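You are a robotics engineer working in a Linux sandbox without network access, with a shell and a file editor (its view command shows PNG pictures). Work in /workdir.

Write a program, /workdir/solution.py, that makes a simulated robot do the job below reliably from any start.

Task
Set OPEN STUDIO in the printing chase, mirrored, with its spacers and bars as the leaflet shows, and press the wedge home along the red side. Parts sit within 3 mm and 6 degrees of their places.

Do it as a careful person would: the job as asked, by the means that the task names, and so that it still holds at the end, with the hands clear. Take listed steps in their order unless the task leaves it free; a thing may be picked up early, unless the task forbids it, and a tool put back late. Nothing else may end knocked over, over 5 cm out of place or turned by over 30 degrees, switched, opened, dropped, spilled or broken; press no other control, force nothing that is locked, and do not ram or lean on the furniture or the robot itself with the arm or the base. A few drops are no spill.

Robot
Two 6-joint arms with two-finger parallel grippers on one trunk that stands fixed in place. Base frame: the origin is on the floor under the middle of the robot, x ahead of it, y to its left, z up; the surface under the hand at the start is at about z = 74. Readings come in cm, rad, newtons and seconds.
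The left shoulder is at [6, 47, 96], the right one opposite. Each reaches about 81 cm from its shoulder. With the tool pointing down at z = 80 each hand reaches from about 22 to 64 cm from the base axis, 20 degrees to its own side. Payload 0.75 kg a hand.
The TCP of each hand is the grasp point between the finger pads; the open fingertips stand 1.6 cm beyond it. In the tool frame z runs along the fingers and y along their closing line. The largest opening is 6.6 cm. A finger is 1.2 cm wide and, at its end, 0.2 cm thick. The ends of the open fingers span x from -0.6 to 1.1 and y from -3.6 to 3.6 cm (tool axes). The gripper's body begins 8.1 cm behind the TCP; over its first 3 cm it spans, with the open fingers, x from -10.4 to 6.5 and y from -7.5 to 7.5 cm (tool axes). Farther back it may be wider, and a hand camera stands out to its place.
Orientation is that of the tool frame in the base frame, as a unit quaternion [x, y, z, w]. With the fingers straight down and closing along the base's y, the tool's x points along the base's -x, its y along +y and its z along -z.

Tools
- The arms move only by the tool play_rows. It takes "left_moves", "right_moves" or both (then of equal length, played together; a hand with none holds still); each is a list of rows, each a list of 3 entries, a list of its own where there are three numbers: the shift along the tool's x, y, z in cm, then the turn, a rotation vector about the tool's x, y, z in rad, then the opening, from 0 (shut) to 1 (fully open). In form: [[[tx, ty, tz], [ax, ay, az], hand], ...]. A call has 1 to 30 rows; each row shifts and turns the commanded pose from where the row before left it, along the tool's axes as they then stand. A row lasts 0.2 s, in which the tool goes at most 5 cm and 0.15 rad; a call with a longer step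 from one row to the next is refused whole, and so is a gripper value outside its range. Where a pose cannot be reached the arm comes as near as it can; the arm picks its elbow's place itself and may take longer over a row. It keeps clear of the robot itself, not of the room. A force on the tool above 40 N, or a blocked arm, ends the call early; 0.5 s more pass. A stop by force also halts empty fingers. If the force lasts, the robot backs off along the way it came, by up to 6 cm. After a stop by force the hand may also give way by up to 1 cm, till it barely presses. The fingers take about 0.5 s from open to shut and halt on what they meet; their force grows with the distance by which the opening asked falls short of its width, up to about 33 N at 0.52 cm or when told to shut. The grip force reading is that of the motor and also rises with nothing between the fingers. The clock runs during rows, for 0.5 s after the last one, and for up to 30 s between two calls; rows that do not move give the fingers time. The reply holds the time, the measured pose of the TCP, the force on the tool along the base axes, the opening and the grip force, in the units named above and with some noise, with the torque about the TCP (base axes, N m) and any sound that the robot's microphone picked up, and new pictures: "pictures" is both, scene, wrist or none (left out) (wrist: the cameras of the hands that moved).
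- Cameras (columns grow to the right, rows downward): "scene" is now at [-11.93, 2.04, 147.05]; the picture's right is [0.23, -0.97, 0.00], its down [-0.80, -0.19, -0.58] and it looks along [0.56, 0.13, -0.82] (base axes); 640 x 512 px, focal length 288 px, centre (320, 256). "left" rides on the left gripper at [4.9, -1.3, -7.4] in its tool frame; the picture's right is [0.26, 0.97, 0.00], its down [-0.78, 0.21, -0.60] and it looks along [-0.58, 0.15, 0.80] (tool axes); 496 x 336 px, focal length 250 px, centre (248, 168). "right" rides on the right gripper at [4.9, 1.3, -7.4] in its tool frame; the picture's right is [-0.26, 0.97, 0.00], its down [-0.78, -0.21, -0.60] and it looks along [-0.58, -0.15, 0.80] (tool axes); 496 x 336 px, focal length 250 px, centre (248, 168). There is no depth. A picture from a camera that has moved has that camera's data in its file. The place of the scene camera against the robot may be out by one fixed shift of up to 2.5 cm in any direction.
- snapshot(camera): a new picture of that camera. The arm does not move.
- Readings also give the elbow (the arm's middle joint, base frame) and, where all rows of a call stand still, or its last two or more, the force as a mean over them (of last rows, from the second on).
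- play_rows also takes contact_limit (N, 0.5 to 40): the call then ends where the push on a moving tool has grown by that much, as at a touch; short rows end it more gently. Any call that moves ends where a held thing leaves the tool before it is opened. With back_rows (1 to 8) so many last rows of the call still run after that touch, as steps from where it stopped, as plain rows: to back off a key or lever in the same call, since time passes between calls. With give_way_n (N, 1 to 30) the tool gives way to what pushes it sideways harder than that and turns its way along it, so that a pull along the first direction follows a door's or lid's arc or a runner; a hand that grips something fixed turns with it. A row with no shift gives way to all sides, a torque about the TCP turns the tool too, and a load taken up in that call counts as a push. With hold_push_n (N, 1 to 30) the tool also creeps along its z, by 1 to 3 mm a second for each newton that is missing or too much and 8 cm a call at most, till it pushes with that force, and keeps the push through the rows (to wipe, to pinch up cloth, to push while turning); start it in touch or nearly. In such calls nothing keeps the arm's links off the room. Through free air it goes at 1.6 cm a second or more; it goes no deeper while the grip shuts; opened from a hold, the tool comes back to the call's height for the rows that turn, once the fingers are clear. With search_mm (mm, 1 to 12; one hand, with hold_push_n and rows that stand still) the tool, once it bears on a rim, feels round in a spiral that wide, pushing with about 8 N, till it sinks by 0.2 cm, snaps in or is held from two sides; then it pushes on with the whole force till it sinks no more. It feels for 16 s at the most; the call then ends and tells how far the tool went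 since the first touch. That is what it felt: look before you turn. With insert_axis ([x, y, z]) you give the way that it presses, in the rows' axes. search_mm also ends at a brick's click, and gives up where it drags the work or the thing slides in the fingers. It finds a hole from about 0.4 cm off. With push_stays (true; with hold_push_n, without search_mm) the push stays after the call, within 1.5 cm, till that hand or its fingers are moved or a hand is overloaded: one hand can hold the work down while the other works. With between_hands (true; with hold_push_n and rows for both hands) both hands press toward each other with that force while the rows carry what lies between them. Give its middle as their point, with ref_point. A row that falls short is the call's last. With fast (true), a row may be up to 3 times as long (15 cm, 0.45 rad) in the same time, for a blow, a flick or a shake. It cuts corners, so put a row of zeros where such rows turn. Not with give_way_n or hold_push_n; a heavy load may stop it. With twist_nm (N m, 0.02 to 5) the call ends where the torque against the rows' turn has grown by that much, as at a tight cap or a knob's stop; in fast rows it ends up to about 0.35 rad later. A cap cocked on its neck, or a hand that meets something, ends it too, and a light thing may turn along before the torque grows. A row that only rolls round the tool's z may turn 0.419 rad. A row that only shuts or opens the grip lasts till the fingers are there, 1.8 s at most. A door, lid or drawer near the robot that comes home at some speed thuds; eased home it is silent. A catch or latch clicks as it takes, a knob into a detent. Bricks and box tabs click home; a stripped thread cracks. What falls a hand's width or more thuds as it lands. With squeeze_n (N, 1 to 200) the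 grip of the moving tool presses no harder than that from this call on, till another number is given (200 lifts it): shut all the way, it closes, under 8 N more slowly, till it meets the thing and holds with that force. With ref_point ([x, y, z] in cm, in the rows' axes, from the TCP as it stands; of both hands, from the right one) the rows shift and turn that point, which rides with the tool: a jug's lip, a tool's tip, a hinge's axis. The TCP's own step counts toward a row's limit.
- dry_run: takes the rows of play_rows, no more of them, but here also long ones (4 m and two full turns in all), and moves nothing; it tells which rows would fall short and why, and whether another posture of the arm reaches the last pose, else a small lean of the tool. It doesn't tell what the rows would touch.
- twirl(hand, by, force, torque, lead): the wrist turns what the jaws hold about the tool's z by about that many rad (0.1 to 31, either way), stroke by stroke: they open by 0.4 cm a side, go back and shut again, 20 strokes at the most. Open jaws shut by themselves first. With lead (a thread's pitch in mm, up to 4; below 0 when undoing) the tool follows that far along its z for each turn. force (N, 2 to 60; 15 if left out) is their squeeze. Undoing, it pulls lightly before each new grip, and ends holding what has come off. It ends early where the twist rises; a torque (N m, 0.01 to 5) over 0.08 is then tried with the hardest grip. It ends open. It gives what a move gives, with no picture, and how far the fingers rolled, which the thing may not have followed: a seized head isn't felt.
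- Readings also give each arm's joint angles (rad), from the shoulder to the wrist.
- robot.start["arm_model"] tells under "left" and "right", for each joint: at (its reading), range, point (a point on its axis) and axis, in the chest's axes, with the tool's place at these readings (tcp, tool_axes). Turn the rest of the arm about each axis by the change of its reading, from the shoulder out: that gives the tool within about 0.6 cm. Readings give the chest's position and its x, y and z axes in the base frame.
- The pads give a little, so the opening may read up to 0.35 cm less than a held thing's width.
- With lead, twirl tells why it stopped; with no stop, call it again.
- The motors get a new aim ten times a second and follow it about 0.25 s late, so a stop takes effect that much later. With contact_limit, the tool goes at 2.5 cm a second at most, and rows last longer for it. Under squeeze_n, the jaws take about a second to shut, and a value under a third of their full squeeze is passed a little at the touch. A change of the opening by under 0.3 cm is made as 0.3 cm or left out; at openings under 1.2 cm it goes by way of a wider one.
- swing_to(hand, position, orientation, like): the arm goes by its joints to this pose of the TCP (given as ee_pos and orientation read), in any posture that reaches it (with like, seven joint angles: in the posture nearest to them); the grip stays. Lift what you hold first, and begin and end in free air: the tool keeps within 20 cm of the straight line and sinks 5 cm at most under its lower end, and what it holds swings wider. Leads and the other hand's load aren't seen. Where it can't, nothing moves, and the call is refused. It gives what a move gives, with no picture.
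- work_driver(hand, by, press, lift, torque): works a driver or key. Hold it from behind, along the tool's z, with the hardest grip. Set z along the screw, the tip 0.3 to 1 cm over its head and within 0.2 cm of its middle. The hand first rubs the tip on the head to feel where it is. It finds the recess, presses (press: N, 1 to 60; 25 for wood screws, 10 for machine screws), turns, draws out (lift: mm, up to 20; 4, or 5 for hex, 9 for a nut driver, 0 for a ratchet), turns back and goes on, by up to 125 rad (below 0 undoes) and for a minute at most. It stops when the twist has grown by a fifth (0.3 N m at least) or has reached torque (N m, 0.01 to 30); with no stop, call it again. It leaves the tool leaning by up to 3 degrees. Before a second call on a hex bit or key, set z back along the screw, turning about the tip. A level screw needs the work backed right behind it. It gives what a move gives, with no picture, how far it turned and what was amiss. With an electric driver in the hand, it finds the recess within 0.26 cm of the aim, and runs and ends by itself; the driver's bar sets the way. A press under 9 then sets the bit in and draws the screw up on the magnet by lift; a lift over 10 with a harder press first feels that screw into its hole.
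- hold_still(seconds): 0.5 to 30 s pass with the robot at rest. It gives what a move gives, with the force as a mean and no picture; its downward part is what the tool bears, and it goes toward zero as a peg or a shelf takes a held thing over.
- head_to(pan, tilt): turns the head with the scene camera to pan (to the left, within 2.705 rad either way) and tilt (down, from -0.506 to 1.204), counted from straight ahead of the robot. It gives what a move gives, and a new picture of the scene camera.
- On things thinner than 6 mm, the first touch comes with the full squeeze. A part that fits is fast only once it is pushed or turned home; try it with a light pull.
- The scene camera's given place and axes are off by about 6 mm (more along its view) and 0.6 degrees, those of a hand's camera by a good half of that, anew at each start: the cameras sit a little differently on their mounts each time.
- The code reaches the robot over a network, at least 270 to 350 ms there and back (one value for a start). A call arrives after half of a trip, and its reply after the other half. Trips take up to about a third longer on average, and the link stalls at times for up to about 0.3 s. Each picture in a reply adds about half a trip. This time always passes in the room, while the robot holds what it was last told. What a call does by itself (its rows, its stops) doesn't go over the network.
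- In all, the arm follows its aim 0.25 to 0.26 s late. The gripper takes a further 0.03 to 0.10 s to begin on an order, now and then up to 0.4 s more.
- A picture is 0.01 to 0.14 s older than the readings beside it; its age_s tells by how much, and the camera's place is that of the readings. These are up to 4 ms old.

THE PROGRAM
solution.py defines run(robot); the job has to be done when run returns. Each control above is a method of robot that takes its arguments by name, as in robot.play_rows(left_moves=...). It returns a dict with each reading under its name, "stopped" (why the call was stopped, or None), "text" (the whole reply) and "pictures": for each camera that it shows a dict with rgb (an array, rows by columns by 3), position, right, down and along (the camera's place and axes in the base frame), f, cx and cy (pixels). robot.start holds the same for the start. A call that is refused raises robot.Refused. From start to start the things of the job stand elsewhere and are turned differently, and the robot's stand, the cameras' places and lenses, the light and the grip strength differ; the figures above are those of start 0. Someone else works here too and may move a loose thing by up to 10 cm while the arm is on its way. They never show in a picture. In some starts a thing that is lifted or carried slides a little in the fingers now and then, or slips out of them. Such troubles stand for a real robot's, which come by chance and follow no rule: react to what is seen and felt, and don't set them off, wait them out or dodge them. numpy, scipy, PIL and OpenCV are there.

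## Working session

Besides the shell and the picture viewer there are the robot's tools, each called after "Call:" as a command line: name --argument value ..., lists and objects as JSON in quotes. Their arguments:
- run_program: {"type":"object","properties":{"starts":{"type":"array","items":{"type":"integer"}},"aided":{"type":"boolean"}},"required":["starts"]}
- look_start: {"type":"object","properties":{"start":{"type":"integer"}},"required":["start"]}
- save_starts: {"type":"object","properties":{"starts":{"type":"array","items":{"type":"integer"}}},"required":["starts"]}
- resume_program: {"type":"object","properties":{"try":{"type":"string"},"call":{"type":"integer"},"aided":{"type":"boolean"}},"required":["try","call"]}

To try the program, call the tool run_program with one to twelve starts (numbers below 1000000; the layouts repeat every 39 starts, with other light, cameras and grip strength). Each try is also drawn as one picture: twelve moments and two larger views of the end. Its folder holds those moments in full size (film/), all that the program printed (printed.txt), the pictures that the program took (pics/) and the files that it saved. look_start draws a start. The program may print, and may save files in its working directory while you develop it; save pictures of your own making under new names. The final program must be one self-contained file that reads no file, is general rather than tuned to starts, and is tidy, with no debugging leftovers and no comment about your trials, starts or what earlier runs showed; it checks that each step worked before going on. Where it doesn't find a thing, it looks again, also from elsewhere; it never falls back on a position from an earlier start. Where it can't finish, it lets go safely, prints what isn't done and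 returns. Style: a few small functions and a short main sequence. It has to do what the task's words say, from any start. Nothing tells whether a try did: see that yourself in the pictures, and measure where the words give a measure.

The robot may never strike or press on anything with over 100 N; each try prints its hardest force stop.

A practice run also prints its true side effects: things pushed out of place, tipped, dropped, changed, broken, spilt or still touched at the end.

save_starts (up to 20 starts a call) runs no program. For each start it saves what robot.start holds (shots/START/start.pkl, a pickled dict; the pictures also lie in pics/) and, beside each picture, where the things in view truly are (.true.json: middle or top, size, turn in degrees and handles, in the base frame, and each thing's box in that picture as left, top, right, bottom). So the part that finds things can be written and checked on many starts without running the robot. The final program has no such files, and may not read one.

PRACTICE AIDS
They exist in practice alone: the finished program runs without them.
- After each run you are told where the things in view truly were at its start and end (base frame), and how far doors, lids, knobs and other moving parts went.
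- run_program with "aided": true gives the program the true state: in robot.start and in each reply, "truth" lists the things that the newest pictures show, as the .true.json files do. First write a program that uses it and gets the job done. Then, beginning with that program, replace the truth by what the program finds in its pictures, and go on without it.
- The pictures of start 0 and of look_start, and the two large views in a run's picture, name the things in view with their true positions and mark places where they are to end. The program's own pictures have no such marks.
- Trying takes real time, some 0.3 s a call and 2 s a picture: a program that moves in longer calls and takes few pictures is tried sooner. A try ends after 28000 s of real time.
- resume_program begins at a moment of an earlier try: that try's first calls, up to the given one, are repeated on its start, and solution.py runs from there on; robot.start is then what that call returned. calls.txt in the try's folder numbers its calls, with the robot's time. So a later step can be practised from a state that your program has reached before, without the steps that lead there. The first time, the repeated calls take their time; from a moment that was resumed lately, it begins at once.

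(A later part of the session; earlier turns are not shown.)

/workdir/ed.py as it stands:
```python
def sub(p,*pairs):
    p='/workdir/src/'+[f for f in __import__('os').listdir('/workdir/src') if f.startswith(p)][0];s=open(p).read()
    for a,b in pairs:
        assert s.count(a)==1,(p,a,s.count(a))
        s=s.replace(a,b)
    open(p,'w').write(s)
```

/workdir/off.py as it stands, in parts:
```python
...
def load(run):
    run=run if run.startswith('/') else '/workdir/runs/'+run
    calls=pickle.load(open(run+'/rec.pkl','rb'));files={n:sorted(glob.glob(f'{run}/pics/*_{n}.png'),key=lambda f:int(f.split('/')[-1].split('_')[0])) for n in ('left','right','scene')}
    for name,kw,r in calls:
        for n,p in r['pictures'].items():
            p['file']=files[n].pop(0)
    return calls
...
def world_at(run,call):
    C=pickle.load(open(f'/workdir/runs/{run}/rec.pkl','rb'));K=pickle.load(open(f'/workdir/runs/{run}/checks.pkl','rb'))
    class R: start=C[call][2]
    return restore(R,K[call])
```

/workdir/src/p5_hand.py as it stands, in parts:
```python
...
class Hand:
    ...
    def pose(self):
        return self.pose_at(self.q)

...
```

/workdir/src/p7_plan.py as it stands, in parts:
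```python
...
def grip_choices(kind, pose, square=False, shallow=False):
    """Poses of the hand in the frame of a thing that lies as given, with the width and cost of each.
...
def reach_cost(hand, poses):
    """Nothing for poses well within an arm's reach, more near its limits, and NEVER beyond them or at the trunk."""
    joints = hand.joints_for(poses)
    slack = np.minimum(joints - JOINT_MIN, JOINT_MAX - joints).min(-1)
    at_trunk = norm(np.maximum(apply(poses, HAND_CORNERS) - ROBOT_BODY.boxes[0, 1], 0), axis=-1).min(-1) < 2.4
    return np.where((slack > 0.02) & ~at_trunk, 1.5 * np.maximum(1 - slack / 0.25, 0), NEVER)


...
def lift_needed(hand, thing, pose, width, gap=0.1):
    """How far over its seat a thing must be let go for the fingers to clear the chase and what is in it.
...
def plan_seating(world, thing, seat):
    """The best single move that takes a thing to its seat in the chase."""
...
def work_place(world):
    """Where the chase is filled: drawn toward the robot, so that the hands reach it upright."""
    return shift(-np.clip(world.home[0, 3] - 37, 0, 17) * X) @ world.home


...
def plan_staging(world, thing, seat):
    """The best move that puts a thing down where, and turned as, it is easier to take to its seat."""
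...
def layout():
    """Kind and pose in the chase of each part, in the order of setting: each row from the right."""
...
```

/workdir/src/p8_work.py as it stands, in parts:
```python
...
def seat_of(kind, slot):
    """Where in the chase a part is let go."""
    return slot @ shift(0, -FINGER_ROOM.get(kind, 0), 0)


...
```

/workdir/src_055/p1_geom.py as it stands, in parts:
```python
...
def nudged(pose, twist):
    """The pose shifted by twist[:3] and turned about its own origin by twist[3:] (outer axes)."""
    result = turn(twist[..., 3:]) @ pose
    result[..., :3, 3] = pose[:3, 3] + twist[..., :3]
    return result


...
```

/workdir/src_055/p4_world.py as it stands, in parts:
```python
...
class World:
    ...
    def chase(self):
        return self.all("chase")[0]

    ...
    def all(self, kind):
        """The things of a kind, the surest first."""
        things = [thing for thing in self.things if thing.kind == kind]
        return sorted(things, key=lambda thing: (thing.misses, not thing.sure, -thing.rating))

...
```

```bash
cd /workdir && export OMP_NUM_THREADS=1 && cp -r src src_058 && cat > t_stage.py <<'E'
from off import *
np.set_printoptions(precision=2,suppress=True,linewidth=150)
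K=pickle.load(open('runs/058_start325/checks.pkl','rb'));calls=[c for c in K if 225<c<320];print(calls)
for call in calls[:6]:
  for dx,dy in ((0,0),(0,-.3)):
    w=world_at('058_start325',call);sp=[t for t in w.all('spacer') if not t.placed][0];kind,slot=layout()[5]
    N=w.forme[-1];N.pose=nudged(N.pose,np.r_[w.chase.pose[:3,:3]@(dx,dy,0),0,0,0])
    seat=w.chase.pose@seat_of(kind,slot);t=time.time()
    m0=plan_seating(w,sp,seat)
    m=plan_staging(w,sp,work_place(w)@dict(layout())[kind]);t=time.time()-t
    p0=sp.pose[:3,3].copy();sp.pose=m.target
    m2=plan_seating(w,sp,seat)
    print(call,len(w.forme),sp.staged,p0,'direct %.1f'%m0.cost,'stage',m.hand.name,'%.1f'%m.cost,m.target[:3,3],'then',m2.hand and m2.hand.name,'%.1f'%m2.cost,'%.1fs'%t)
E
python3 t_stage.py
PYTHONPATH=. python3 - <<'E'
from ed import sub
sub('p7',('''    """Cost of the move to its seat for a thing in each of these poses, going by reach alone.

    A thing on its side is the easier to set upright the more it faces the robot.
    """''','''    """Cost of the move to its seat for a thing in each of these poses, going by reach.

    The room for the fingers counts too where moving it once has not helped.
    A thing on its side is the easier to set upright the more it faces the robot.
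    """'''),
('''        grips, _, costs = grip_choices(kind, poses[0], square=True)
        costs = costs + 2 * reach_cost(hand, target @ grips)
        for k in np.argsort(costs)[:6]:
            best = np.minimum(best, costs[k] + reach_cost(hand, poses @ grips[k]))
''','''        grips, widths, costs = grip_choices(kind, poses[0], square=True)
        costs = costs + 2 * reach_cost(hand, target @ grips)
        for k in np.argsort(costs)[:6]:
            tightness = min(3 * lift_needed(hand, thing, target @ grips[k], widths[k]), 10) if thing.staged else 0
            best = np.minimum(best, costs[k] + tightness + reach_cost(hand, poses @ grips[k]))
'''))
E
python3 t_stage.py
```

```text
[232, 248, 263, 273, 289, 299, 315]
232 5 False [ 46.51 -20.7   75.66] direct 6.6 stage right 3.5 [ 40.96 -24.97  74.95] then right 6.0 1.2s
232 5 False [ 46.51 -20.7   75.66] direct 1000.0 stage right 3.5 [ 40.96 -24.97  74.95] then None 1000.0 1.2s
248 5 False [ 46.57 -20.71  75.65] direct 6.6 stage right 3.5 [ 40.96 -24.97  74.95] then right 6.1 1.3s
248 5 False [ 46.57 -20.71  75.65] direct 1000.0 stage right 3.5 [ 40.96 -24.97  74.95] then None 1000.0 1.3s
263 5 True [ 40.92 -24.86  74.76] direct 6.2 stage right 3.4 [ 37.46 -28.47  74.95] then right 6.1 1.3s
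263 5 True [ 40.92 -24.86  74.76] direct 1000.0 stage right 3.4 [ 37.46 -28.47  74.95] then None 1000.0 1.3s
273 5 True [ 40.93 -24.81  74.85] direct 6.0 stage right 3.4 [ 37.46 -28.47  74.95] then right 6.0 1.1s
273 5 True [ 40.93 -24.81  74.85] direct 1000.0 stage right 3.4 [ 37.46 -28.47  74.95] then None 1000.0 1.1s
289 5 True [ 37.27 -28.53  74.78] direct 6.0 stage right 3.4 [ 40.96 -31.97  74.95] then right 6.0 1.2s
289 5 True [ 37.27 -28.53  74.78] direct 1000.0 stage right 3.4 [ 40.96 -31.97  74.95] then None 1000.0 1.2s
299 5 True [ 37.36 -28.54  74.85] direct 6.0 stage right 3.4 [ 40.96 -24.97  74.95] then right 6.0 1.1s
299 5 True [ 37.36 -28.54  74.85] direct 1000.0 stage right 3.4 [ 40.96 -24.97  74.95] then None 1000.0 1.1s
[232, 248, 263, 273, 289, 299, 315]
232 5 False [ 46.51 -20.7   75.66] direct 6.6 stage right 3.5 [ 40.96 -24.97  74.95] then right 6.0 1.2s
232 5 False [ 46.51 -20.7   75.66] direct 1000.0 stage right 3.5 [ 40.96 -24.97  74.95] then None 1000.0 1.2s
248 5 False [ 46.57 -20.71  75.65] direct 6.6 stage right 3.5 [ 40.96 -24.97  74.95] then right 6.1 1.2s
248 5 False [ 46.57 -20.71  75.65] direct 1000.0 stage right 3.5 [ 40.96 -24.97  74.95] then None 1000.0 1.2s
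263 5 True [ 40.92 -24.86  74.76] direct 6.2 stage right 13.4 [ 37.46 -28.47  74.95] then right 6.1 1.8s
263 5 True [ 40.92 -24.86  74.76] direct 1000.0 stage right 13.4 [ 37.46 -28.47  74.95] then None 1000.0 1.8s
273 5 True [ 40.93 -24.81  74.85] direct 6.0 stage right 5.9 [30.46 17.03 74.95] then left 1.1 1.9s
273 5 True [ 40.93 -24.81  74.85] direct 1000.0 stage right 13.4 [ 37.46 -28.47  74.95] then None 1000.0 1.8s
289 5 True [ 37.27 -28.53  74.78] direct 6.0 stage right 5.9 [30.46 17.03 74.95] then left 1.1 2.0s
289 5 True [ 37.27 -28.53  74.78] direct 1000.0 stage right 13.4 [ 40.96 -31.97  74.95] then None 1000.0 1.8s
299 5 True [ 37.36 -28.54  74.85] direct 6.0 stage right 13.4 [ 40.96 -24.97  74.95] then right 6.0 1.7s
299 5 True [ 37.36 -28.54  74.85] direct 1000.0 stage right 13.4 [ 40.96 -24.97  74.95] then None 1000.0 1.8s
```

```bash
cd /workdir && export OMP_NUM_THREADS=1 && PYTHONPATH=. python3 - <<'E'
from ed import sub
sub('p8',('''    for thing in things:
        world.focus = thing
        move = plan_staging(world, thing, work_place(world) @ dict(layout())[thing.kind])
''','''    chase = world.chase.pose if world.forme else work_place(world)
    for thing in things:
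        world.focus = thing
        move = plan_staging(world, thing, chase @ dict(layout())[thing.kind])
'''))
E
sed -i 's/plan_staging(w,sp,work_place(w)@/plan_staging(w,sp,w.chase.pose@/' t_stage.py; python3 t_stage.py
```

```text
[232, 248, 263, 273, 289, 299, 315]
232 5 False [ 46.51 -20.7   75.66] direct 6.6 stage right 3.7 [ 40.96 -24.97  74.95] then right 6.0 1.3s
232 5 False [ 46.51 -20.7   75.66] direct 1000.0 stage right 3.7 [ 40.96 -24.97  74.95] then None 1000.0 1.3s
248 5 False [ 46.57 -20.71  75.65] direct 6.6 stage right 3.7 [ 40.96 -24.97  74.95] then right 6.1 1.4s
248 5 False [ 46.57 -20.71  75.65] direct 1000.0 stage right 3.7 [ 40.96 -24.97  74.95] then None 1000.0 1.5s
263 5 True [ 40.92 -24.86  74.76] direct 6.2 stage right 4.8 [30.46 17.03 74.95] then left 1.1 2.0s
263 5 True [ 40.92 -24.86  74.76] direct 1000.0 stage right 4.8 [30.46 17.03 74.95] then left 1.1 2.1s
273 5 True [ 40.93 -24.81  74.85] direct 6.0 stage right 4.8 [30.46 17.03 74.95] then left 1.1 2.0s
273 5 True [ 40.93 -24.81  74.85] direct 1000.0 stage right 4.8 [30.46 17.03 74.95] then left 1.1 2.0s
289 5 True [ 37.27 -28.53  74.78] direct 6.0 stage right 4.8 [30.46 17.03 74.95] then left 1.1 1.9s
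289 5 True [ 37.27 -28.53  74.78] direct 1000.0 stage right 4.8 [30.46 17.03 74.95] then left 1.1 1.9s
299 5 True [ 37.36 -28.54  74.85] direct 6.0 stage right 4.8 [30.46 17.03 74.95] then left 1.1 1.8s
299 5 True [ 37.36 -28.54  74.85] direct 1000.0 stage right 4.8 [30.46 17.03 74.95] then left 1.1 1.8s
```

```bash
cd /workdir && export OMP_NUM_THREADS=1 && python3 lint.py && python3 build.py final && cp solution.py final_059.py && diff final_057.py solution.py
```

```text
unused def run
no doc: ['run', '__init__', '__init__', '__init__', '__init__', 'add', '__init__', 'read']
2334 lines 204 functions
2334 lines
1616,1618c1616,1622
<     """How far over its seat a thing must be let go for the fingers to clear the chase and what is in it."""
<     lifts = np.arange(0.1, 1.5 if thing.kind == "bar" else 1, 0.05)
<     poses = shift(np.outer(lifts, Z)) @ pose
---
>     """How far over its seat a thing must be let go for the fingers to clear the chase and what is in it.
> 
>     A neighbour that stands out into the seat is pushed along, so the thing is taken as standing beside it.
>     """
>     world, lifts = hand.world, np.arange(0.1, 1.5 if thing.kind == "bar" else 1, 0.05)
>     overlap = min(misfit(world, world.forme[-1], layout()[len(world.forme) - 1][1])[0], 0) if world.forme else 0
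>     poses = shift(np.outer(lifts, Z) + overlap * world.chase.pose[:3, 0]) @ pose
1675c1679
<     """Cost of the move to its seat for a thing in each of these poses, going by reach alone.
---
>     """Cost of the move to its seat for a thing in each of these poses, going by reach.
1676a1681
>     The room for the fingers counts too where moving it once has not helped.
1683c1688
<         grips, _, costs = grip_choices(kind, poses[0], square=True)
---
>         grips, widths, costs = grip_choices(kind, poses[0], square=True)
1686c1691,1692
<             best = np.minimum(best, costs[k] + reach_cost(hand, poses @ grips[k]))
---
>             tightness = min(3 * lift_needed(hand, thing, target @ grips[k], widths[k]), 10) if thing.staged else 0
>             best = np.minimum(best, costs[k] + tightness + reach_cost(hand, poses @ grips[k]))
1939a1946
>     chase = world.chase.pose if world.forme else work_place(world)
1942c1949
<         move = plan_staging(world, thing, work_place(world) @ dict(layout())[thing.kind])
---
>         move = plan_staging(world, thing, chase @ dict(layout())[thing.kind])
2019a2027
>             print(f"Trying again to {aim}: {trouble}.")
```

Call:
run_program --starts '[330,331,332,333,334,335,336,337,338,339,340,364]'

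```text
start 330: the program ran to its end; ended at 1682 s after 723 calls; force stops 0; side effects: none; picture: runs/059_start330/film.png
truly, at the start (base frame, cm): printing chase middle [52.2, 4.0, 74.8], turned -90.0 degrees; metal spacer middle [46.2, -11.7, 75.6], turned 0.0 degrees; letter o block middle [53.9, 25.9, 76.0], turned -128.0 degrees; letter p block middle [37.0, 6.6, 75.2], turned -27.0 degrees; letter e block middle [55.9, 20.5, 76.0], turned -90.0 degrees; letter n block middle [36.6, 40.0, 75.2], turned 10.0 degrees; metal spacer middle [39.9, -12.6, 74.8], turned -16.0 degrees; spacing bar middle [58.4, -15.7, 75.6], turned -90.0 degrees; letter s block middle [40.3, 29.3, 75.2], turned -39.0 degrees; letter t block middle [55.9, 16.8, 76.0], turned -90.0 degrees; letter u block middle [48.5, 24.2, 76.0], turned -90.0 degrees; letter d block middle [56.0, 42.4, 75.2], turned 71.0 degrees; letter i block middle [63.4, 27.8, 75.2], turned -65.0 degrees; letter o block middle [42.1, 20.1, 75.2], turned 164.0 degrees; spacing bar middle [54.3, -15.7, 75.6], turned -90.0 degrees; locking wedge middle [50.3, -15.7, 76.1], turned -90.0 degrees
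truly, at the end (base frame, cm): printing chase middle [51.6, 4.1, 74.8], turned -90.0 degrees; metal spacer middle [55.7, 10.1, 75.2], turned -90.0 degrees; letter o block middle [50.6, 9.6, 75.6], turned 90.0 degrees; letter p block middle [55.7, 3.0, 75.6], turned -90.0 degrees; letter e block middle [55.7, 5.3, 75.6], turned -90.0 degrees; letter n block middle [55.7, 7.7, 75.6], turned 90.0 degrees; metal spacer middle [55.7, -1.8, 75.2], turned -90.0 degrees; spacing bar middle [48.1, 4.2, 75.2], turned -90.0 degrees; letter s block middle [50.6, -1.6, 75.6], turned 90.0 degrees; letter t block middle [50.6, 0.7, 75.6], turned -90.0 degrees; letter u block middle [50.6, 3.1, 75.6], turned -90.0 degrees; letter d block middle [50.6, 5.6, 75.6], turned -90.0 degrees; letter i block middle [50.6, 7.6, 75.6], turned -90.0 degrees; letter o block middle [55.7, 0.5, 75.6], turned -90.0 degrees; spacing bar middle [53.2, 4.2, 75.2], turned -90.0 degrees; locking wedge middle [46.5, 4.1, 75.8], turned 90.0 degrees
Trying again to set the wedge, part 15 of 15: the fingers missed the wedge.
Trying again to set the wedge, part 15 of 15: no room for the fingers beside the wedge.
Trying again to set the wedge, part 15 of 15: the wedge lies otherwise than it seemed.

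start 331: the program ran to its end; ended at 1668 s after 778 calls; force stops 0; side effects: none; picture: runs/059_start331/film.png
truly, at the start (base frame, cm): printing chase middle [52.2, 9.0, 74.8], turned -90.0 degrees; metal spacer middle [46.2, -6.7, 75.6], turned 0.0 degrees; letter o block middle [55.9, 30.3, 76.0], turned 159.0 degrees; letter p block middle [40.7, 21.5, 75.2], turned 152.0 degrees; letter e block middle [55.9, 25.5, 76.0], turned -90.0 degrees; letter n block middle [39.9, 47.6, 75.2], turned 57.0 degrees; metal spacer middle [41.5, -10.1, 74.8], turned 31.0 degrees; spacing bar middle [64.6, -16.3, 75.3], turned 162.0 degrees; letter s block middle [35.5, 30.0, 75.2], turned -60.0 degrees; letter t block middle [55.9, 21.8, 76.0], turned -90.0 degrees; letter u block middle [42.1, 27.0, 75.2], turned 65.0 degrees; letter d block middle [39.5, 41.7, 75.2], turned 63.0 degrees; letter i block middle [64.7, 35.2, 75.2], turned -166.0 degrees; letter o block middle [48.5, 25.5, 76.0], turned -90.0 degrees; spacing bar middle [54.0, -14.7, 75.6], turned -90.0 degrees; locking wedge middle [50.3, -10.7, 76.1], turned -90.0 degrees
truly, at the end (base frame, cm): printing chase middle [51.8, 8.7, 74.8], turned -90.0 degrees; metal spacer middle [55.9, 2.7, 75.2], turned 90.0 degrees; letter o block middle [50.8, 14.1, 75.6], turned -90.0 degrees; letter p block middle [55.9, 7.5, 75.6], turned -90.0 degrees; letter e block middle [55.9, 9.8, 75.6], turned -90.0 degrees; letter n block middle [55.9, 12.2, 75.6], turned -90.0 degrees; metal spacer middle [55.9, 14.6, 75.2], turned -90.0 degrees; spacing bar middle [48.2, 8.6, 75.2], turned -90.0 degrees; letter s block middle [50.8, 2.9, 75.6], turned 90.0 degrees; letter t block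 middle [50.8, 5.2, 75.6], turned -90.0 degrees; letter u block middle [50.8, 7.6, 75.6], turned -90.0 degrees; letter d block middle [50.8, 10.1, 75.6], turned -90.0 degrees; letter i block middle [50.8, 12.1, 75.6], turned 90.0 degrees; letter o block middle [55.9, 5.0, 75.6], turned 90.0 degrees; spacing bar middle [53.3, 8.7, 75.2], turned -90.0 degrees; locking wedge middle [46.7, 8.7, 75.8], turned 90.0 degrees
Trying again to set the wedge, part 15 of 15: the right hand has met something.

start 332: the program ran to its end; ended at 1759 s after 777 calls; force stops 0; side effects: none; picture: runs/059_start332/film.png
truly, at the start (base frame, cm): printing chase middle [57.2, 9.0, 74.8], turned -90.0 degrees; metal spacer middle [51.4, -2.5, 75.6], turned 31.0 degrees; letter o block middle [71.1, 35.9, 75.2], turned 157.0 degrees; letter p block middle [53.5, 21.9, 76.0], turned -90.0 degrees; letter e block middle [60.9, 25.5, 76.0], turned -90.0 degrees; letter n block middle [42.7, 41.2, 75.2], turned -97.0 degrees; metal spacer middle [50.8, -7.9, 75.6], turned 103.0 degrees; spacing bar middle [63.4, -10.7, 75.6], turned -90.0 degrees; letter s block middle [40.4, 26.3, 75.2], turned 67.0 degrees; letter t block middle [60.9, 21.8, 76.0], turned -90.0 degrees; letter u block middle [53.5, 29.2, 76.0], turned -90.0 degrees; letter d block middle [58.1, 46.3, 75.2], turned 96.0 degrees; letter i block middle [60.9, 28.6, 76.0], turned -90.0 degrees; letter o block middle [47.0, 25.3, 75.2], turned 148.0 degrees; spacing bar middle [59.3, -10.7, 75.6], turned -90.0 degrees; locking wedge middle [55.4, -15.2, 75.5], turned 84.0 degrees
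truly, at the end (base frame, cm): printing chase middle [56.8, 9.0, 74.8], turned -90.0 degrees; metal spacer middle [60.9, 3.1, 75.2], turned 90.0 degrees; letter o block middle [55.8, 14.4, 75.6], turned -90.0 degrees; letter p block middle [60.9, 7.9, 75.6], turned -90.0 degrees; letter e block middle [60.9, 10.1, 75.6], turned -90.0 degrees; letter n block middle [60.9, 12.6, 75.6], turned -90.0 degrees; metal spacer middle [60.9, 15.0, 75.2], turned -90.0 degrees; spacing bar middle [53.2, 9.0, 75.2], turned -90.0 degrees; letter s block middle [55.8, 3.3, 75.6], turned 90.0 degrees; letter t block middle [55.8, 5.5, 75.6], turned -90.0 degrees; letter u block middle [55.8, 7.9, 75.6], turned -90.0 degrees; letter d block middle [55.8, 10.5, 75.6], turned -90.0 degrees; letter i block middle [55.8, 12.4, 75.6], turned 90.0 degrees; letter o block middle [60.9, 5.3, 75.6], turned -90.0 degrees; spacing bar middle [58.3, 9.0, 75.2], turned -90.0 degrees; locking wedge middle [51.7, 9.0, 75.8], turned -90.0 degrees
Trying again to set the P, part 3 of 15: the fingers missed the P.
Trying again to set the T, part 9 of 15: the left hand has met something.
Trying again to set the bar, part 14 of 15: the right hand has met something.
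Trying again to set the bar, part 14 of 15: the right hand has met something.

start 333: the program ran to its end; ended at 1789 s after 767 calls; force stops 0; side effects: none; picture: runs/059_start333/film.png
truly, at the start (base frame, cm): printing chase middle [52.2, 4.0, 74.8], turned -90.0 degrees; metal spacer middle [45.1, -7.8, 75.6], turned 18.0 degrees; letter o block middle [61.8, 31.1, 75.2], turned -179.0 degrees; letter p block middle [37.3, 4.2, 75.2], turned 83.0 degrees; letter e block middle [55.9, 20.5, 76.0], turned -90.0 degrees; letter n block middle [57.7, 44.4, 75.2], turned 46.0 degrees; metal spacer middle [42.7, -18.6, 74.9], turned 45.0 degrees; spacing bar middle [58.4, -15.7, 75.6], turned -90.0 degrees; letter s block middle [37.5, 30.7, 75.2], turned -148.0 degrees; letter t block middle [55.9, 16.8, 76.0], turned -90.0 degrees; letter u block middle [42.2, 24.1, 75.2], turned 47.0 degrees; letter d block middle [39.7, 40.3, 75.2], turned -54.0 degrees; letter i block middle [67.1, 30.9, 75.2], turned -153.0 degrees; letter o block middle [48.5, 20.5, 76.0], turned -90.0 degrees; spacing bar middle [54.3, -15.7, 75.6], turned -90.0 degrees; locking wedge middle [50.3, -15.7, 76.1], turned -90.0 degrees
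truly, at the end (base frame, cm): printing chase middle [51.9, 4.3, 74.8], turned -90.0 degrees; metal spacer middle [56.0, -1.6, 75.2], turned 90.0 degrees; letter o block middle [56.0, 0.7, 75.6], turned 90.0 degrees; letter p block middle [56.0, 3.2, 75.6], turned -90.0 degrees; letter e block middle [56.0, 5.5, 75.6], turned -90.0 degrees; letter n block middle [56.0, 7.9, 75.6], turned -90.0 degrees; metal spacer middle [56.0, 10.3, 75.2], turned 90.0 degrees; spacing bar middle [48.3, 4.4, 75.2], turned -90.0 degrees; letter s block middle [50.9, -1.4, 75.6], turned -90.0 degrees; letter t block middle [50.9, 0.9, 75.6], turned -90.0 degrees; letter u block middle [50.9, 3.3, 75.6], turned -90.0 degrees; letter d block middle [50.9, 5.8, 75.6], turned -90.0 degrees; letter i block middle [50.9, 7.8, 75.6], turned 90.0 degrees; letter o block middle [50.9, 9.8, 75.6], turned 90.0 degrees; spacing bar middle [53.4, 4.3, 75.2], turned -90.0 degrees; locking wedge middle [46.8, 4.3, 75.8], turned 90.0 degrees
Trying again to set the wedge, part 15 of 15: the fingers missed the wedge.
Trying again to set the wedge, part 15 of 15: the wedge is not where it was.
Trying again to set the wedge, part 15 of 15: the wedge lies otherwise than it seemed.

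start 334: the program ran to its end; ended at 1689 s after 739 calls; force stops 0; side effects: none; picture: runs/059_start334/film.png
truly, at the start (base frame, cm): printing chase middle [52.2, 4.0, 74.8], turned -90.0 degrees; metal spacer middle [46.1, -9.2, 75.6], turned -123.0 degrees; letter o block middle [55.9, 27.0, 76.0], turned -90.0 degrees; letter p block middle [36.1, 17.3, 75.2], turned -1.0 degrees; letter e block middle [65.8, 30.2, 75.2], turned -170.0 degrees; letter n block middle [46.5, 40.8, 75.2], turned -138.0 degrees; metal spacer middle [45.6, -25.5, 74.8], turned -79.0 degrees; spacing bar middle [58.4, -15.7, 75.6], turned -90.0 degrees; letter s block middle [37.2, 27.0, 75.2], turned 116.0 degrees; letter t block middle [55.9, 16.9, 76.0], turned -90.0 degrees; letter u block middle [48.5, 24.2, 76.0], turned -90.0 degrees; letter d block middle [40.4, 39.7, 75.2], turned -44.0 degrees; letter i block middle [61.9, 32.6, 74.6], turned -121.0 degrees; letter o block middle [42.2, 19.2, 75.2], turned 3.0 degrees; spacing bar middle [54.3, -15.7, 75.6], turned -90.0 degrees; locking wedge middle [50.3, -15.7, 76.1], turned -90.0 degrees
truly, at the end (base frame, cm): printing chase middle [51.6, 3.7, 74.8], turned -90.0 degrees; metal spacer middle [55.7, -2.2, 75.2], turned -90.0 degrees; letter o block middle [55.7, 0.0, 75.6], turned -90.0 degrees; letter p block middle [55.7, 2.6, 75.6], turned -90.0 degrees; letter e block middle [55.7, 4.8, 75.6], turned -90.0 degrees; letter n block middle [55.7, 7.3, 75.6], turned 90.0 degrees; metal spacer middle [55.7, 9.7, 75.2], turned -90.0 degrees; spacing bar middle [48.0, 3.8, 75.2], turned -90.0 degrees; letter s block middle [50.6, -2.0, 75.6], turned -90.0 degrees; letter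 t block middle [50.6, 0.2, 75.6], turned -90.0 degrees; letter u block middle [50.6, 2.6, 75.6], turned -90.0 degrees; letter d block middle [50.6, 5.2, 75.6], turned -90.0 degrees; letter i block middle [50.6, 7.1, 75.6], turned -90.0 degrees; letter o block middle [50.6, 9.1, 75.6], turned -90.0 degrees; spacing bar middle [53.1, 3.8, 75.2], turned -90.0 degrees; locking wedge middle [46.5, 3.7, 75.8], turned -90.0 degrees

start 335: the program ran to its end; ended at 1649 s after 699 calls; force stops 0; side effects: none; picture: runs/059_start335/film.png
truly, at the start (base frame, cm): printing chase middle [42.2, 14.0, 74.8], turned -90.0 degrees; metal spacer middle [36.2, -1.7, 75.6], turned 0.0 degrees; letter o block middle [45.9, 37.0, 76.0], turned -90.0 degrees; letter p block middle [26.8, 15.8, 75.2], turned 139.0 degrees; letter e block middle [45.9, 30.5, 76.0], turned -90.0 degrees; letter n block middle [39.0, 48.1, 75.7], turned -22.0 degrees; metal spacer middle [38.9, -11.0, 75.6], turned -115.0 degrees; spacing bar middle [48.4, -5.7, 75.6], turned -90.0 degrees; letter s block middle [22.7, 39.8, 75.2], turned -51.0 degrees; letter t block middle [45.9, 26.8, 76.0], turned -90.0 degrees; letter u block middle [38.5, 34.2, 76.0], turned -90.0 degrees; letter d block middle [44.4, 54.3, 75.2], turned 165.0 degrees; letter i block middle [52.4, 43.4, 75.2], turned -6.0 degrees; letter o block middle [38.5, 30.5, 76.0], turned -90.0 degrees; spacing bar middle [44.3, -5.7, 75.6], turned -90.0 degrees; locking wedge middle [32.4, -7.1, 74.7], turned 95.0 degrees
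truly, at the end (base frame, cm): printing chase middle [41.2, 14.0, 74.8], turned -90.0 degrees; metal spacer middle [45.2, 8.1, 75.2], turned -90.0 degrees; letter o block middle [40.2, 19.4, 75.6], turned 90.0 degrees; letter p block middle [45.2, 12.9, 75.6], turned -90.0 degrees; letter e block middle [45.2, 15.1, 75.6], turned -90.0 degrees; letter n block middle [45.3, 17.6, 75.6], turned 90.0 degrees; metal spacer middle [45.3, 19.9, 75.2], turned 90.0 degrees; spacing bar middle [37.6, 14.0, 75.2], turned -90.0 degrees; letter s block middle [40.1, 8.3, 75.6], turned 90.0 degrees; letter t block middle [40.1, 10.5, 75.6], turned -90.0 degrees; letter u block middle [40.1, 12.9, 75.6], turned -90.0 degrees; letter d block middle [40.1, 15.5, 75.6], turned -90.0 degrees; letter i block middle [40.2, 17.4, 75.6], turned 90.0 degrees; letter o block middle [45.2, 10.3, 75.6], turned 90.0 degrees; spacing bar middle [42.7, 14.0, 75.2], turned 90.0 degrees; locking wedge middle [36.0, 14.1, 75.8], turned -90.0 degrees
Trying again to draw the chase nearer: the P is not where it was.
Trying again to draw the chase nearer: the P is not where it was.
Trying again to draw the chase nearer: the P is not where it was.

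start 336: the program ran to its end; ended at 1590 s after 695 calls; force stops 0; side effects: none; picture: runs/059_start336/film.png
truly, at the start (base frame, cm): printing chase middle [52.1, -6.3, 74.8], turned -88.0 degrees; metal spacer middle [46.7, -20.1, 75.6], turned -17.0 degrees; letter o block middle [56.2, 14.4, 76.0], turned -30.0 degrees; letter p block middle [39.0, 4.0, 75.2], turned 28.0 degrees; letter e block middle [61.0, 18.6, 75.2], turned -180.0 degrees; letter n block middle [40.3, 24.6, 75.2], turned -109.0 degrees; metal spacer middle [45.1, -26.5, 75.6], turned -95.0 degrees; spacing bar middle [58.4, -25.7, 75.6], turned -90.0 degrees; letter s block middle [48.5, 21.7, 76.0], turned -90.0 degrees; letter t block middle [55.9, 6.9, 76.0], turned -90.0 degrees; letter u block middle [48.5, 14.2, 76.0], turned -90.0 degrees; letter d block middle [40.9, 34.0, 75.2], turned -45.0 degrees; letter i block middle [65.3, 21.4, 75.2], turned 65.0 degrees; letter o block middle [42.2, 13.6, 75.2], turned -22.0 degrees; spacing bar middle [54.3, -25.7, 75.6], turned -90.0 degrees; locking wedge middle [50.3, -25.7, 76.1], turned -90.0 degrees
truly, at the end (base frame, cm): printing chase middle [51.6, -6.0, 74.8], turned -88.0 degrees; metal spacer middle [55.4, 0.1, 75.2], turned -88.0 degrees; letter o block middle [55.8, -9.6, 75.6], turned -88.0 degrees; letter p block middle [55.7, -7.0, 75.6], turned -88.0 degrees; letter e block middle [55.6, -4.8, 75.6], turned -88.0 degrees; letter n block middle [55.5, -2.3, 75.6], turned 92.0 degrees; metal spacer middle [55.9, -11.8, 75.2], turned 92.0 degrees; spacing bar middle [48.0, -6.1, 75.2], turned 92.0 degrees; letter s block middle [50.8, -11.8, 75.6], turned -88.0 degrees; letter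 t block middle [50.7, -9.6, 75.6], turned -88.0 degrees; letter u block middle [50.6, -7.2, 75.6], turned -88.0 degrees; letter d block middle [50.5, -4.6, 75.6], turned -88.0 degrees; letter i block middle [50.4, -2.7, 75.6], turned 92.0 degrees; letter o block middle [50.4, -0.7, 75.6], turned 92.0 degrees; spacing bar middle [53.1, -5.9, 75.2], turned 92.0 degrees; locking wedge middle [46.5, -6.2, 75.8], turned 92.0 degrees
Trying again to set the S, part 8 of 15: the left hand has met something.

start 337: the program ran to its end; ended at 1573 s after 698 calls; force stops 0; side effects: none; picture: runs/059_start337/film.png
truly, at the start (base frame, cm): printing chase middle [52.2, 4.0, 74.8], turned -90.0 degrees; metal spacer middle [45.5, -9.3, 75.6], turned -91.0 degrees; letter o block middle [56.8, 24.4, 76.0], turned 93.0 degrees; letter p block middle [37.5, 10.2, 75.2], turned -98.0 degrees; letter e block middle [55.9, 20.5, 76.0], turned -90.0 degrees; letter n block middle [46.8, 43.3, 75.2], turned 146.0 degrees; metal spacer middle [43.9, -25.1, 74.8], turned -113.0 degrees; spacing bar middle [56.3, -25.5, 74.8], turned -1.0 degrees; letter s block middle [33.1, 20.0, 75.2], turned 106.0 degrees; letter t block middle [55.9, 16.9, 76.0], turned -90.0 degrees; letter u block middle [48.5, 24.2, 76.0], turned -90.0 degrees; letter d block middle [48.3, 35.3, 76.0], turned -90.0 degrees; letter i block middle [67.1, 33.2, 75.2], turned 117.0 degrees; letter o block middle [42.4, 21.1, 75.2], turned -87.0 degrees; spacing bar middle [54.3, -15.7, 75.6], turned -90.0 degrees; locking wedge middle [50.3, -15.7, 76.1], turned -90.0 degrees
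truly, at the end (base frame, cm): printing chase middle [51.8, 3.6, 74.8], turned -90.0 degrees; metal spacer middle [55.8, 9.5, 75.2], turned -90.0 degrees; letter o block middle [55.8, -0.1, 75.6], turned 90.0 degrees; letter p block middle [55.8, 2.5, 75.6], turned -90.0 degrees; letter e block middle [55.8, 4.7, 75.6], turned -90.0 degrees; letter n block middle [55.8, 7.2, 75.6], turned -90.0 degrees; metal spacer middle [55.8, -2.4, 75.2], turned -90.0 degrees; spacing bar middle [48.2, 3.6, 75.2], turned -90.0 degrees; letter s block middle [50.7, -2.2, 75.6], turned -90.0 degrees; letter t block middle [50.7, 0.1, 75.6], turned -90.0 degrees; letter u block middle [50.7, 2.5, 75.6], turned -90.0 degrees; letter d block middle [50.7, 5.0, 75.6], turned -90.0 degrees; letter i block middle [50.7, 7.0, 75.6], turned 90.0 degrees; letter o block middle [50.7, 9.0, 75.6], turned 90.0 degrees; spacing bar middle [53.3, 3.6, 75.2], turned -90.0 degrees; locking wedge middle [46.6, 3.6, 75.8], turned -90.0 degrees

start 338: the program ran to its end; ended at 1386 s after 638 calls; force stops 0; side effects: none; picture: runs/059_start338/film.png
truly, at the start (base frame, cm): printing chase middle [52.2, 4.0, 74.8], turned -90.0 degrees; metal spacer middle [46.2, -11.7, 75.6], turned 0.0 degrees; letter o block middle [63.5, 33.4, 75.2], turned 93.0 degrees; letter p block middle [48.5, 16.9, 76.0], turned -90.0 degrees; letter e block middle [55.9, 20.5, 76.0], turned -90.0 degrees; letter n block middle [52.2, 43.7, 75.2], turned 105.0 degrees; metal spacer middle [42.2, -21.1, 74.9], turned 163.0 degrees; spacing bar middle [58.4, -15.7, 75.6], turned -90.0 degrees; letter s block middle [48.5, 31.7, 76.0], turned -90.0 degrees; letter t block middle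 [55.9, 16.8, 76.0], turned -90.0 degrees; letter u block middle [48.5, 24.2, 76.0], turned -90.0 degrees; letter d block middle [40.5, 35.8, 75.2], turned -111.0 degrees; letter i block middle [62.9, 28.6, 75.2], turned 178.0 degrees; letter o block middle [42.1, 23.5, 75.2], turned -23.0 degrees; spacing bar middle [54.3, -15.7, 75.6], turned -90.0 degrees; locking wedge middle [50.3, -15.7, 76.1], turned -90.0 degrees
truly, at the end (base frame, cm): printing chase middle [51.7, 4.0, 74.8], turned -90.0 degrees; metal spacer middle [55.8, -2.0, 75.2], turned 90.0 degrees; letter o block middle [50.7, 9.4, 75.6], turned -90.0 degrees; letter p block middle [55.8, 2.8, 75.6], turned -90.0 degrees; letter e block middle [55.8, 5.1, 75.6], turned -90.0 degrees; letter n block middle [55.8, 7.5, 75.6], turned -90.0 degrees; metal spacer middle [55.8, 9.9, 75.2], turned 90.0 degrees; spacing bar middle [48.1, 4.0, 75.2], turned -90.0 degrees; letter s block middle [50.7, -1.8, 75.6], turned 90.0 degrees; letter t block middle [50.7, 0.5, 75.6], turned -90.0 degrees; letter u block middle [50.7, 2.9, 75.6], turned -90.0 degrees; letter d block middle [50.7, 5.4, 75.6], turned -90.0 degrees; letter i block middle [50.7, 7.4, 75.6], turned 90.0 degrees; letter o block middle [55.8, 0.3, 75.6], turned 90.0 degrees; spacing bar middle [53.2, 3.9, 75.2], turned -90.0 degrees; locking wedge middle [46.6, 4.0, 75.8], turned -90.0 degrees

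start 339: the program ran to its end; ended at 1389 s after 627 calls; force stops 0; side effects: none; picture: runs/059_start339/film.png
truly, at the start (base frame, cm): printing chase middle [52.2, 4.0, 74.8], turned -90.0 degrees; metal spacer middle [46.2, -11.7, 75.6], turned 0.0 degrees; letter o block middle [55.9, 27.0, 76.0], turned -90.0 degrees; letter p block middle [47.4, 15.9, 76.0], turned -92.0 degrees; letter e block middle [66.3, 30.5, 75.2], turned -1.0 degrees; letter n block middle [55.8, 42.8, 75.2], turned -87.0 degrees; metal spacer middle [32.7, -11.2, 74.8], turned -51.0 degrees; spacing bar middle [58.4, -15.7, 75.6], turned -90.0 degrees; letter s block middle [35.0, 21.9, 75.2], turned -94.0 degrees; letter t block middle [55.9, 16.8, 76.0], turned -90.0 degrees; letter u block middle [48.5, 24.2, 76.0], turned -90.0 degrees; letter d block middle [38.4, 37.4, 75.2], turned -147.0 degrees; letter i block middle [55.9, 23.6, 76.0], turned -90.0 degrees; letter o block middle [48.5, 20.5, 76.0], turned -90.0 degrees; spacing bar middle [54.3, -15.7, 75.6], turned -90.0 degrees; locking wedge middle [50.3, -15.7, 76.1], turned -90.0 degrees
truly, at the end (base frame, cm): printing chase middle [51.5, 3.7, 74.8], turned -90.0 degrees; metal spacer middle [55.6, -2.2, 75.2], turned 90.0 degrees; letter o block middle [50.4, 9.1, 75.6], turned 90.0 degrees; letter p block middle [55.6, 2.6, 75.6], turned -90.0 degrees; letter e block middle [55.6, 4.9, 75.6], turned -90.0 degrees; letter n block middle [55.6, 7.3, 75.6], turned 90.0 degrees; metal spacer middle [55.5, 9.7, 75.2], turned -90.0 degrees; spacing bar middle [47.9, 3.8, 75.2], turned -90.0 degrees; letter s block middle [50.4, -2.0, 75.6], turned 90.0 degrees; letter t block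 middle [50.4, 0.2, 75.6], turned -90.0 degrees; letter u block middle [50.4, 2.6, 75.6], turned -90.0 degrees; letter d block middle [50.4, 5.2, 75.6], turned -90.0 degrees; letter i block middle [50.4, 7.1, 75.6], turned -90.0 degrees; letter o block middle [55.6, 0.1, 75.6], turned 90.0 degrees; spacing bar middle [53.0, 3.7, 75.2], turned -90.0 degrees; locking wedge middle [46.3, 3.7, 75.8], turned -90.0 degrees

start 340: the program ran to its end; ended at 1606 s after 683 calls; force stops 0; side effects: none; picture: runs/059_start340/film.png
truly, at the start (base frame, cm): printing chase middle [42.2, 9.0, 74.8], turned -90.0 degrees; metal spacer middle [34.0, -4.3, 75.5], turned 66.0 degrees; letter o block middle [55.3, 35.7, 75.2], turned -52.0 degrees; letter p block middle [31.7, 22.3, 75.2], turned -86.0 degrees; letter e block middle [45.9, 25.5, 76.0], turned -90.0 degrees; letter n block middle [25.9, 41.4, 75.2], turned -171.0 degrees; metal spacer middle [30.3, -14.7, 74.8], turned -44.0 degrees; spacing bar middle [55.4, -16.6, 75.3], turned -16.0 degrees; letter s block middle [22.4, 31.5, 75.2], turned -110.0 degrees; letter t block middle [45.9, 21.8, 76.0], turned -90.0 degrees; letter u block middle [38.5, 29.2, 76.0], turned -90.0 degrees; letter d block middle [42.1, 42.9, 75.8], turned 63.0 degrees; letter i block middle [45.9, 28.6, 76.0], turned -90.0 degrees; letter o block middle [38.5, 25.5, 76.0], turned -90.0 degrees; spacing bar middle [44.3, -10.7, 75.6], turned -90.0 degrees; locking wedge middle [40.3, -10.7, 76.1], turned -90.0 degrees
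truly, at the end (base frame, cm): printing chase middle [41.6, 8.8, 74.8], turned -90.0 degrees; metal spacer middle [45.8, 2.8, 75.2], turned 90.0 degrees; letter o block middle [40.6, 14.2, 75.6], turned 90.0 degrees; letter p block middle [45.7, 7.7, 75.6], turned -90.0 degrees; letter e block middle [45.7, 10.0, 75.6], turned -90.0 degrees; letter n block middle [45.7, 12.4, 75.6], turned -90.0 degrees; metal spacer middle [45.7, 14.8, 75.2], turned -90.0 degrees; spacing bar middle [43.2, 8.7, 75.2], turned 90.0 degrees; letter s block middle [40.7, 3.1, 75.6], turned -90.0 degrees; letter t block middle [40.6, 5.3, 75.6], turned -90.0 degrees; letter u block middle [40.6, 7.7, 75.6], turned -90.0 degrees; letter d block middle [40.6, 10.3, 75.6], turned -90.0 degrees; letter i block middle [40.6, 12.2, 75.6], turned 90.0 degrees; letter o block middle [45.7, 5.1, 75.6], turned 90.0 degrees; spacing bar middle [38.1, 8.7, 75.2], turned -90.0 degrees; locking wedge middle [36.5, 8.8, 75.8], turned -90.0 degrees
Trying again to set the spacer, part 1 of 15: the spacer is not where it was.
Trying again to set the wedge, part 15 of 15: the fingers missed the wedge.
Trying again to set the wedge, part 15 of 15: the wedge has its foot on the other side.

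start 364: the program ran to its end; ended at 1450 s after 656 calls; force stops 0; side effects: none; picture: runs/059_start364/film.png
truly, at the start (base frame, cm): printing chase middle [52.2, 4.0, 74.8], turned -90.0 degrees; metal spacer middle [46.2, -11.7, 75.6], turned 0.0 degrees; letter o block middle [55.9, 27.0, 76.0], turned -90.0 degrees; letter p block middle [50.8, 15.4, 76.0], turned 77.0 degrees; letter e block middle [55.8, 21.7, 76.0], turned 127.0 degrees; letter n block middle [55.6, 43.1, 75.2], turned -122.0 degrees; metal spacer middle [46.2, -19.7, 75.6], turned 0.0 degrees; spacing bar middle [58.4, -15.7, 75.6], turned -90.0 degrees; letter s block middle [33.7, 27.9, 75.2], turned -31.0 degrees; letter t block middle [55.9, 16.8, 76.0], turned -90.0 degrees; letter u block middle [42.8, 23.2, 75.5], turned -99.0 degrees; letter d block middle [49.3, 43.0, 75.2], turned 88.0 degrees; letter i block middle [64.4, 30.2, 75.2], turned 138.0 degrees; letter o block middle [48.5, 20.5, 76.0], turned -90.0 degrees; spacing bar middle [54.3, -15.7, 75.6], turned -90.0 degrees; locking wedge middle [50.3, -15.7, 76.1], turned -90.0 degrees
truly, at the end (base frame, cm): printing chase middle [51.2, 3.9, 74.8], turned -90.0 degrees; metal spacer middle [55.3, -2.1, 75.2], turned 90.0 degrees; letter o block middle [50.2, 9.3, 75.6], turned 90.0 degrees; letter p block middle [55.3, 2.7, 75.6], turned -90.0 degrees; letter e block middle [55.3, 5.0, 75.6], turned -90.0 degrees; letter n block middle [55.3, 7.4, 75.6], turned 90.0 degrees; metal spacer middle [55.3, 9.8, 75.2], turned 90.0 degrees; spacing bar middle [47.6, 4.0, 75.2], turned -90.0 degrees; letter s block middle [50.2, -1.9, 75.6], turned 90.0 degrees; letter t block middle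 [50.2, 0.4, 75.6], turned -90.0 degrees; letter u block middle [50.2, 2.8, 75.6], turned -90.0 degrees; letter d block middle [50.2, 5.3, 75.6], turned -90.0 degrees; letter i block middle [50.2, 7.3, 75.6], turned 90.0 degrees; letter o block middle [55.3, 0.2, 75.6], turned 90.0 degrees; spacing bar middle [52.7, 3.9, 75.2], turned -90.0 degrees; locking wedge middle [46.1, 3.9, 75.8], turned -90.0 degrees
Trying again to set the spacer, part 1 of 15: the right arm was stopped: stopped in row 10 (right hand): the held thing left the tool; the commanded pose is now the measured one.
Trying again to set the I, part 12 of 15: the left hand has met something.
```

```bash
cd /workdir && export OMP_NUM_THREADS=1 && cat > e059.txt <<'E'
330: 51.6 4.1 74.8 -90; 55.7 10.1 75.2 -90; 50.6 9.6 75.6 90; 55.7 3.0 75.6 -90; 55.7 5.3 75.6 -90; 55.7 7.7 75.6 90; 55.7 -1.8 75.2 -90; 48.1 4.2 75.2 -90; 50.6 -1.6 75.6 90; 50.6 0.7 75.6 -90; 50.6 3.1 75.6 -90; 50.6 5.6 75.6 -90; 50.6 7.6 75.6 -90; 55.7 0.5 75.6 -90; 53.2 4.2 75.2 -90; 46.5 4.1 75.8 90
331: 51.8 8.7 74.8 -90; 55.9 2.7 75.2 90; 50.8 14.1 75.6 -90; 55.9 7.5 75.6 -90; 55.9 9.8 75.6 -90; 55.9 12.2 75.6 -90; 55.9 14.6 75.2 -90; 48.2 8.6 75.2 -90; 50.8 2.9 75.6 90; 50.8 5.2 75.6 -90; 50.8 7.6 75.6 -90; 50.8 10.1 75.6 -90; 50.8 12.1 75.6 90; 55.9 5.0 75.6 90; 53.3 8.7 75.2 -90; 46.7 8.7 75.8 90
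332: 56.8 9.0 74.8 -90; 60.9 3.1 75.2 90; 55.8 14.4 75.6 -90; 60.9 7.9 75.6 -90; 60.9 10.1 75.6 -90; 60.9 12.6 75.6 -90; 60.9 15.0 75.2 -90; 53.2 9.0 75.2 -90; 55.8 3.3 75.6 90; 55.8 5.5 75.6 -90; 55.8 7.9 75.6 -90; 55.8 10.5 75.6 -90; 55.8 12.4 75.6 90; 60.9 5.3 75.6 -90; 58.3 9.0 75.2 -90; 51.7 9.0 75.8 -90
333: 51.9 4.3 74.8 -90; 56.0 -1.6 75.2 90; 56.0 0.7 75.6 90; 56.0 3.2 75.6 -90; 56.0 5.5 75.6 -90; 56.0 7.9 75.6 -90; 56.0 10.3 75.2 90; 48.3 4.4 75.2 -90; 50.9 -1.4 75.6 -90; 50.9 0.9 75.6 -90; 50.9 3.3 75.6 -90; 50.9 5.8 75.6 -90; 50.9 7.8 75.6 90; 50.9 9.8 75.6 90; 53.4 4.3 75.2 -90; 46.8 4.3 75.8 90
334: 51.6 3.7 74.8 -90; 55.7 -2.2 75.2 -90; 55.7 0.0 75.6 -90; 55.7 2.6 75.6 -90; 55.7 4.8 75.6 -90; 55.7 7.3 75.6 90; 55.7 9.7 75.2 -90; 48.0 3.8 75.2 -90; 50.6 -2.0 75.6 -90; 50.6 0.2 75.6 -90; 50.6 2.6 75.6 -90; 50.6 5.2 75.6 -90; 50.6 7.1 75.6 -90; 50.6 9.1 75.6 -90; 53.1 3.8 75.2 -90; 46.5 3.7 75.8 -90
335: 41.2 14.0 74.8 -90; 45.2 8.1 75.2 -90; 40.2 19.4 75.6 90; 45.2 12.9 75.6 -90; 45.2 15.1 75.6 -90; 45.3 17.6 75.6 90; 45.3 19.9 75.2 90; 37.6 14.0 75.2 -90; 40.1 8.3 75.6 90; 40.1 10.5 75.6 -90; 40.1 12.9 75.6 -90; 40.1 15.5 75.6 -90; 40.2 17.4 75.6 90; 45.2 10.3 75.6 90; 42.7 14.0 75.2 90; 36.0 14.1 75.8 -90
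336: 51.6 -6.0 74.8 -88; 55.4 0.1 75.2 -88; 55.8 -9.6 75.6 -88; 55.7 -7.0 75.6 -88; 55.6 -4.8 75.6 -88; 55.5 -2.3 75.6 92; 55.9 -11.8 75.2 92; 48.0 -6.1 75.2 92; 50.8 -11.8 75.6 -88; 50.7 -9.6 75.6 -88; 50.6 -7.2 75.6 -88; 50.5 -4.6 75.6 -88; 50.4 -2.7 75.6 92; 50.4 -0.7 75.6 92; 53.1 -5.9 75.2 92; 46.5 -6.2 75.8 92
337: 51.8 3.6 74.8 -90; 55.8 9.5 75.2 -90; 55.8 -0.1 75.6 90; 55.8 2.5 75.6 -90; 55.8 4.7 75.6 -90; 55.8 7.2 75.6 -90; 55.8 -2.4 75.2 -90; 48.2 3.6 75.2 -90; 50.7 -2.2 75.6 -90; 50.7 0.1 75.6 -90; 50.7 2.5 75.6 -90; 50.7 5.0 75.6 -90; 50.7 7.0 75.6 90; 50.7 9.0 75.6 90; 53.3 3.6 75.2 -90; 46.6 3.6 75.8 -90
338: 51.7 4.0 74.8 -90; 55.8 -2.0 75.2 90; 50.7 9.4 75.6 -90; 55.8 2.8 75.6 -90; 55.8 5.1 75.6 -90; 55.8 7.5 75.6 -90; 55.8 9.9 75.2 90; 48.1 4.0 75.2 -90; 50.7 -1.8 75.6 90; 50.7 0.5 75.6 -90; 50.7 2.9 75.6 -90; 50.7 5.4 75.6 -90; 50.7 7.4 75.6 90; 55.8 0.3 75.6 90; 53.2 3.9 75.2 -90; 46.6 4.0 75.8 -90
339: 51.5 3.7 74.8 -90; 55.6 -2.2 75.2 90; 50.4 9.1 75.6 90; 55.6 2.6 75.6 -90; 55.6 4.9 75.6 -90; 55.6 7.3 75.6 90; 55.5 9.7 75.2 -90; 47.9 3.8 75.2 -90; 50.4 -2.0 75.6 90; 50.4 0.2 75.6 -90; 50.4 2.6 75.6 -90; 50.4 5.2 75.6 -90; 50.4 7.1 75.6 -90; 55.6 0.1 75.6 90; 53.0 3.7 75.2 -90; 46.3 3.7 75.8 -90
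340: 41.6 8.8 74.8 -90; 45.8 2.8 75.2 90; 40.6 14.2 75.6 90; 45.7 7.7 75.6 -90; 45.7 10.0 75.6 -90; 45.7 12.4 75.6 -90; 45.7 14.8 75.2 -90; 43.2 8.7 75.2 90; 40.7 3.1 75.6 -90; 40.6 5.3 75.6 -90; 40.6 7.7 75.6 -90; 40.6 10.3 75.6 -90; 40.6 12.2 75.6 90; 45.7 5.1 75.6 90; 38.1 8.7 75.2 -90; 36.5 8.8 75.8 -90
364: 51.2 3.9 74.8 -90; 55.3 -2.1 75.2 90; 50.2 9.3 75.6 90; 55.3 2.7 75.6 -90; 55.3 5.0 75.6 -90; 55.3 7.4 75.6 90; 55.3 9.8 75.2 90; 47.6 4.0 75.2 -90; 50.2 -1.9 75.6 90; 50.2 0.4 75.6 -90; 50.2 2.8 75.6 -90; 50.2 5.3 75.6 -90; 50.2 7.3 75.6 90; 55.3 0.2 75.6 90; 52.7 3.9 75.2 -90; 46.1 3.9 75.8 -90
E
python3 measure.py e059.txt; ls runs/059_start330 runs/059_start330/film
python3 - <<'E'
import glob,cv2,numpy as np
ims=[]
for d in sorted(glob.glob('/workdir/runs/059_start*')):
    f=sorted(glob.glob(d+'/pics/*.png'),key=lambda f:int(f.split('/')[-1].split('_')[0]))[-1]
    im=cv2.imread(f);im=cv2.resize(im,(496,336));cv2.putText(im,d[-3:],(4,16),0,.6,(0,255,255),2);ims.append(im)
cv2.imwrite('/workdir/v/end059.png',np.vstack([np.hstack(ims[i:i+3]) for i in range(0,12,3)]))
E
```

```text
330 slots 15 worst shift (np.float64(0.11), 'bar', [-0.1, 0.05]) turn 0 z 0.05
331 slots 15 worst shift (np.float64(0.11), 'bar', [0.1, -0.05]) turn 0 z 0.05
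332 slots 15 worst shift (np.float64(0.1), 'spacer', [-0.1, 0.0]) turn 0 z 0.05
333 slots 15 worst shift (np.float64(0.11), 'bar', [-0.1, -0.05]) turn 0 z 0.05
334 slots 15 worst shift (np.float64(0.11), 'bar', [-0.1, -0.05]) turn 0 z 0.05
335 slots 15 worst shift (np.float64(0.14), 'wedge', [-0.1, -0.1]) turn 0 z 0.05
336 slots 15 worst shift (np.float64(0.14), 'I', [0.11, -0.08]) turn 0 z 0.05
337 slots 15 worst shift (np.float64(0.14), 'spacer', [0.1, -0.1]) turn 0 z 0.05
338 slots 15 worst shift (np.float64(0.11), 'bar', [0.1, -0.05]) turn 0 z 0.05
339 slots 15 worst shift (np.float64(0.14), 'spacer', [-0.1, -0.1]) turn 0 z 0.05
340 slots 15 worst shift (np.float64(0.14), 'spacer', [0.1, 0.1]) turn 0 z 0.05
364 slots 15 worst shift (np.float64(0.11), 'bar', [-0.1, -0.05]) turn 0 z 0.05
runs/059_start330:
calls.txt
film
film.png
pics
printed.txt
solution.py

runs/059_start330/film:
00_0s.png
01_57s.png
02_102s.png
03_174s.png
04_260s.png
05_409s.png
06_574s.png
07_840s.png
08_987s.png
09_1223s.png
10_1430s.png
11_1682s.png
```

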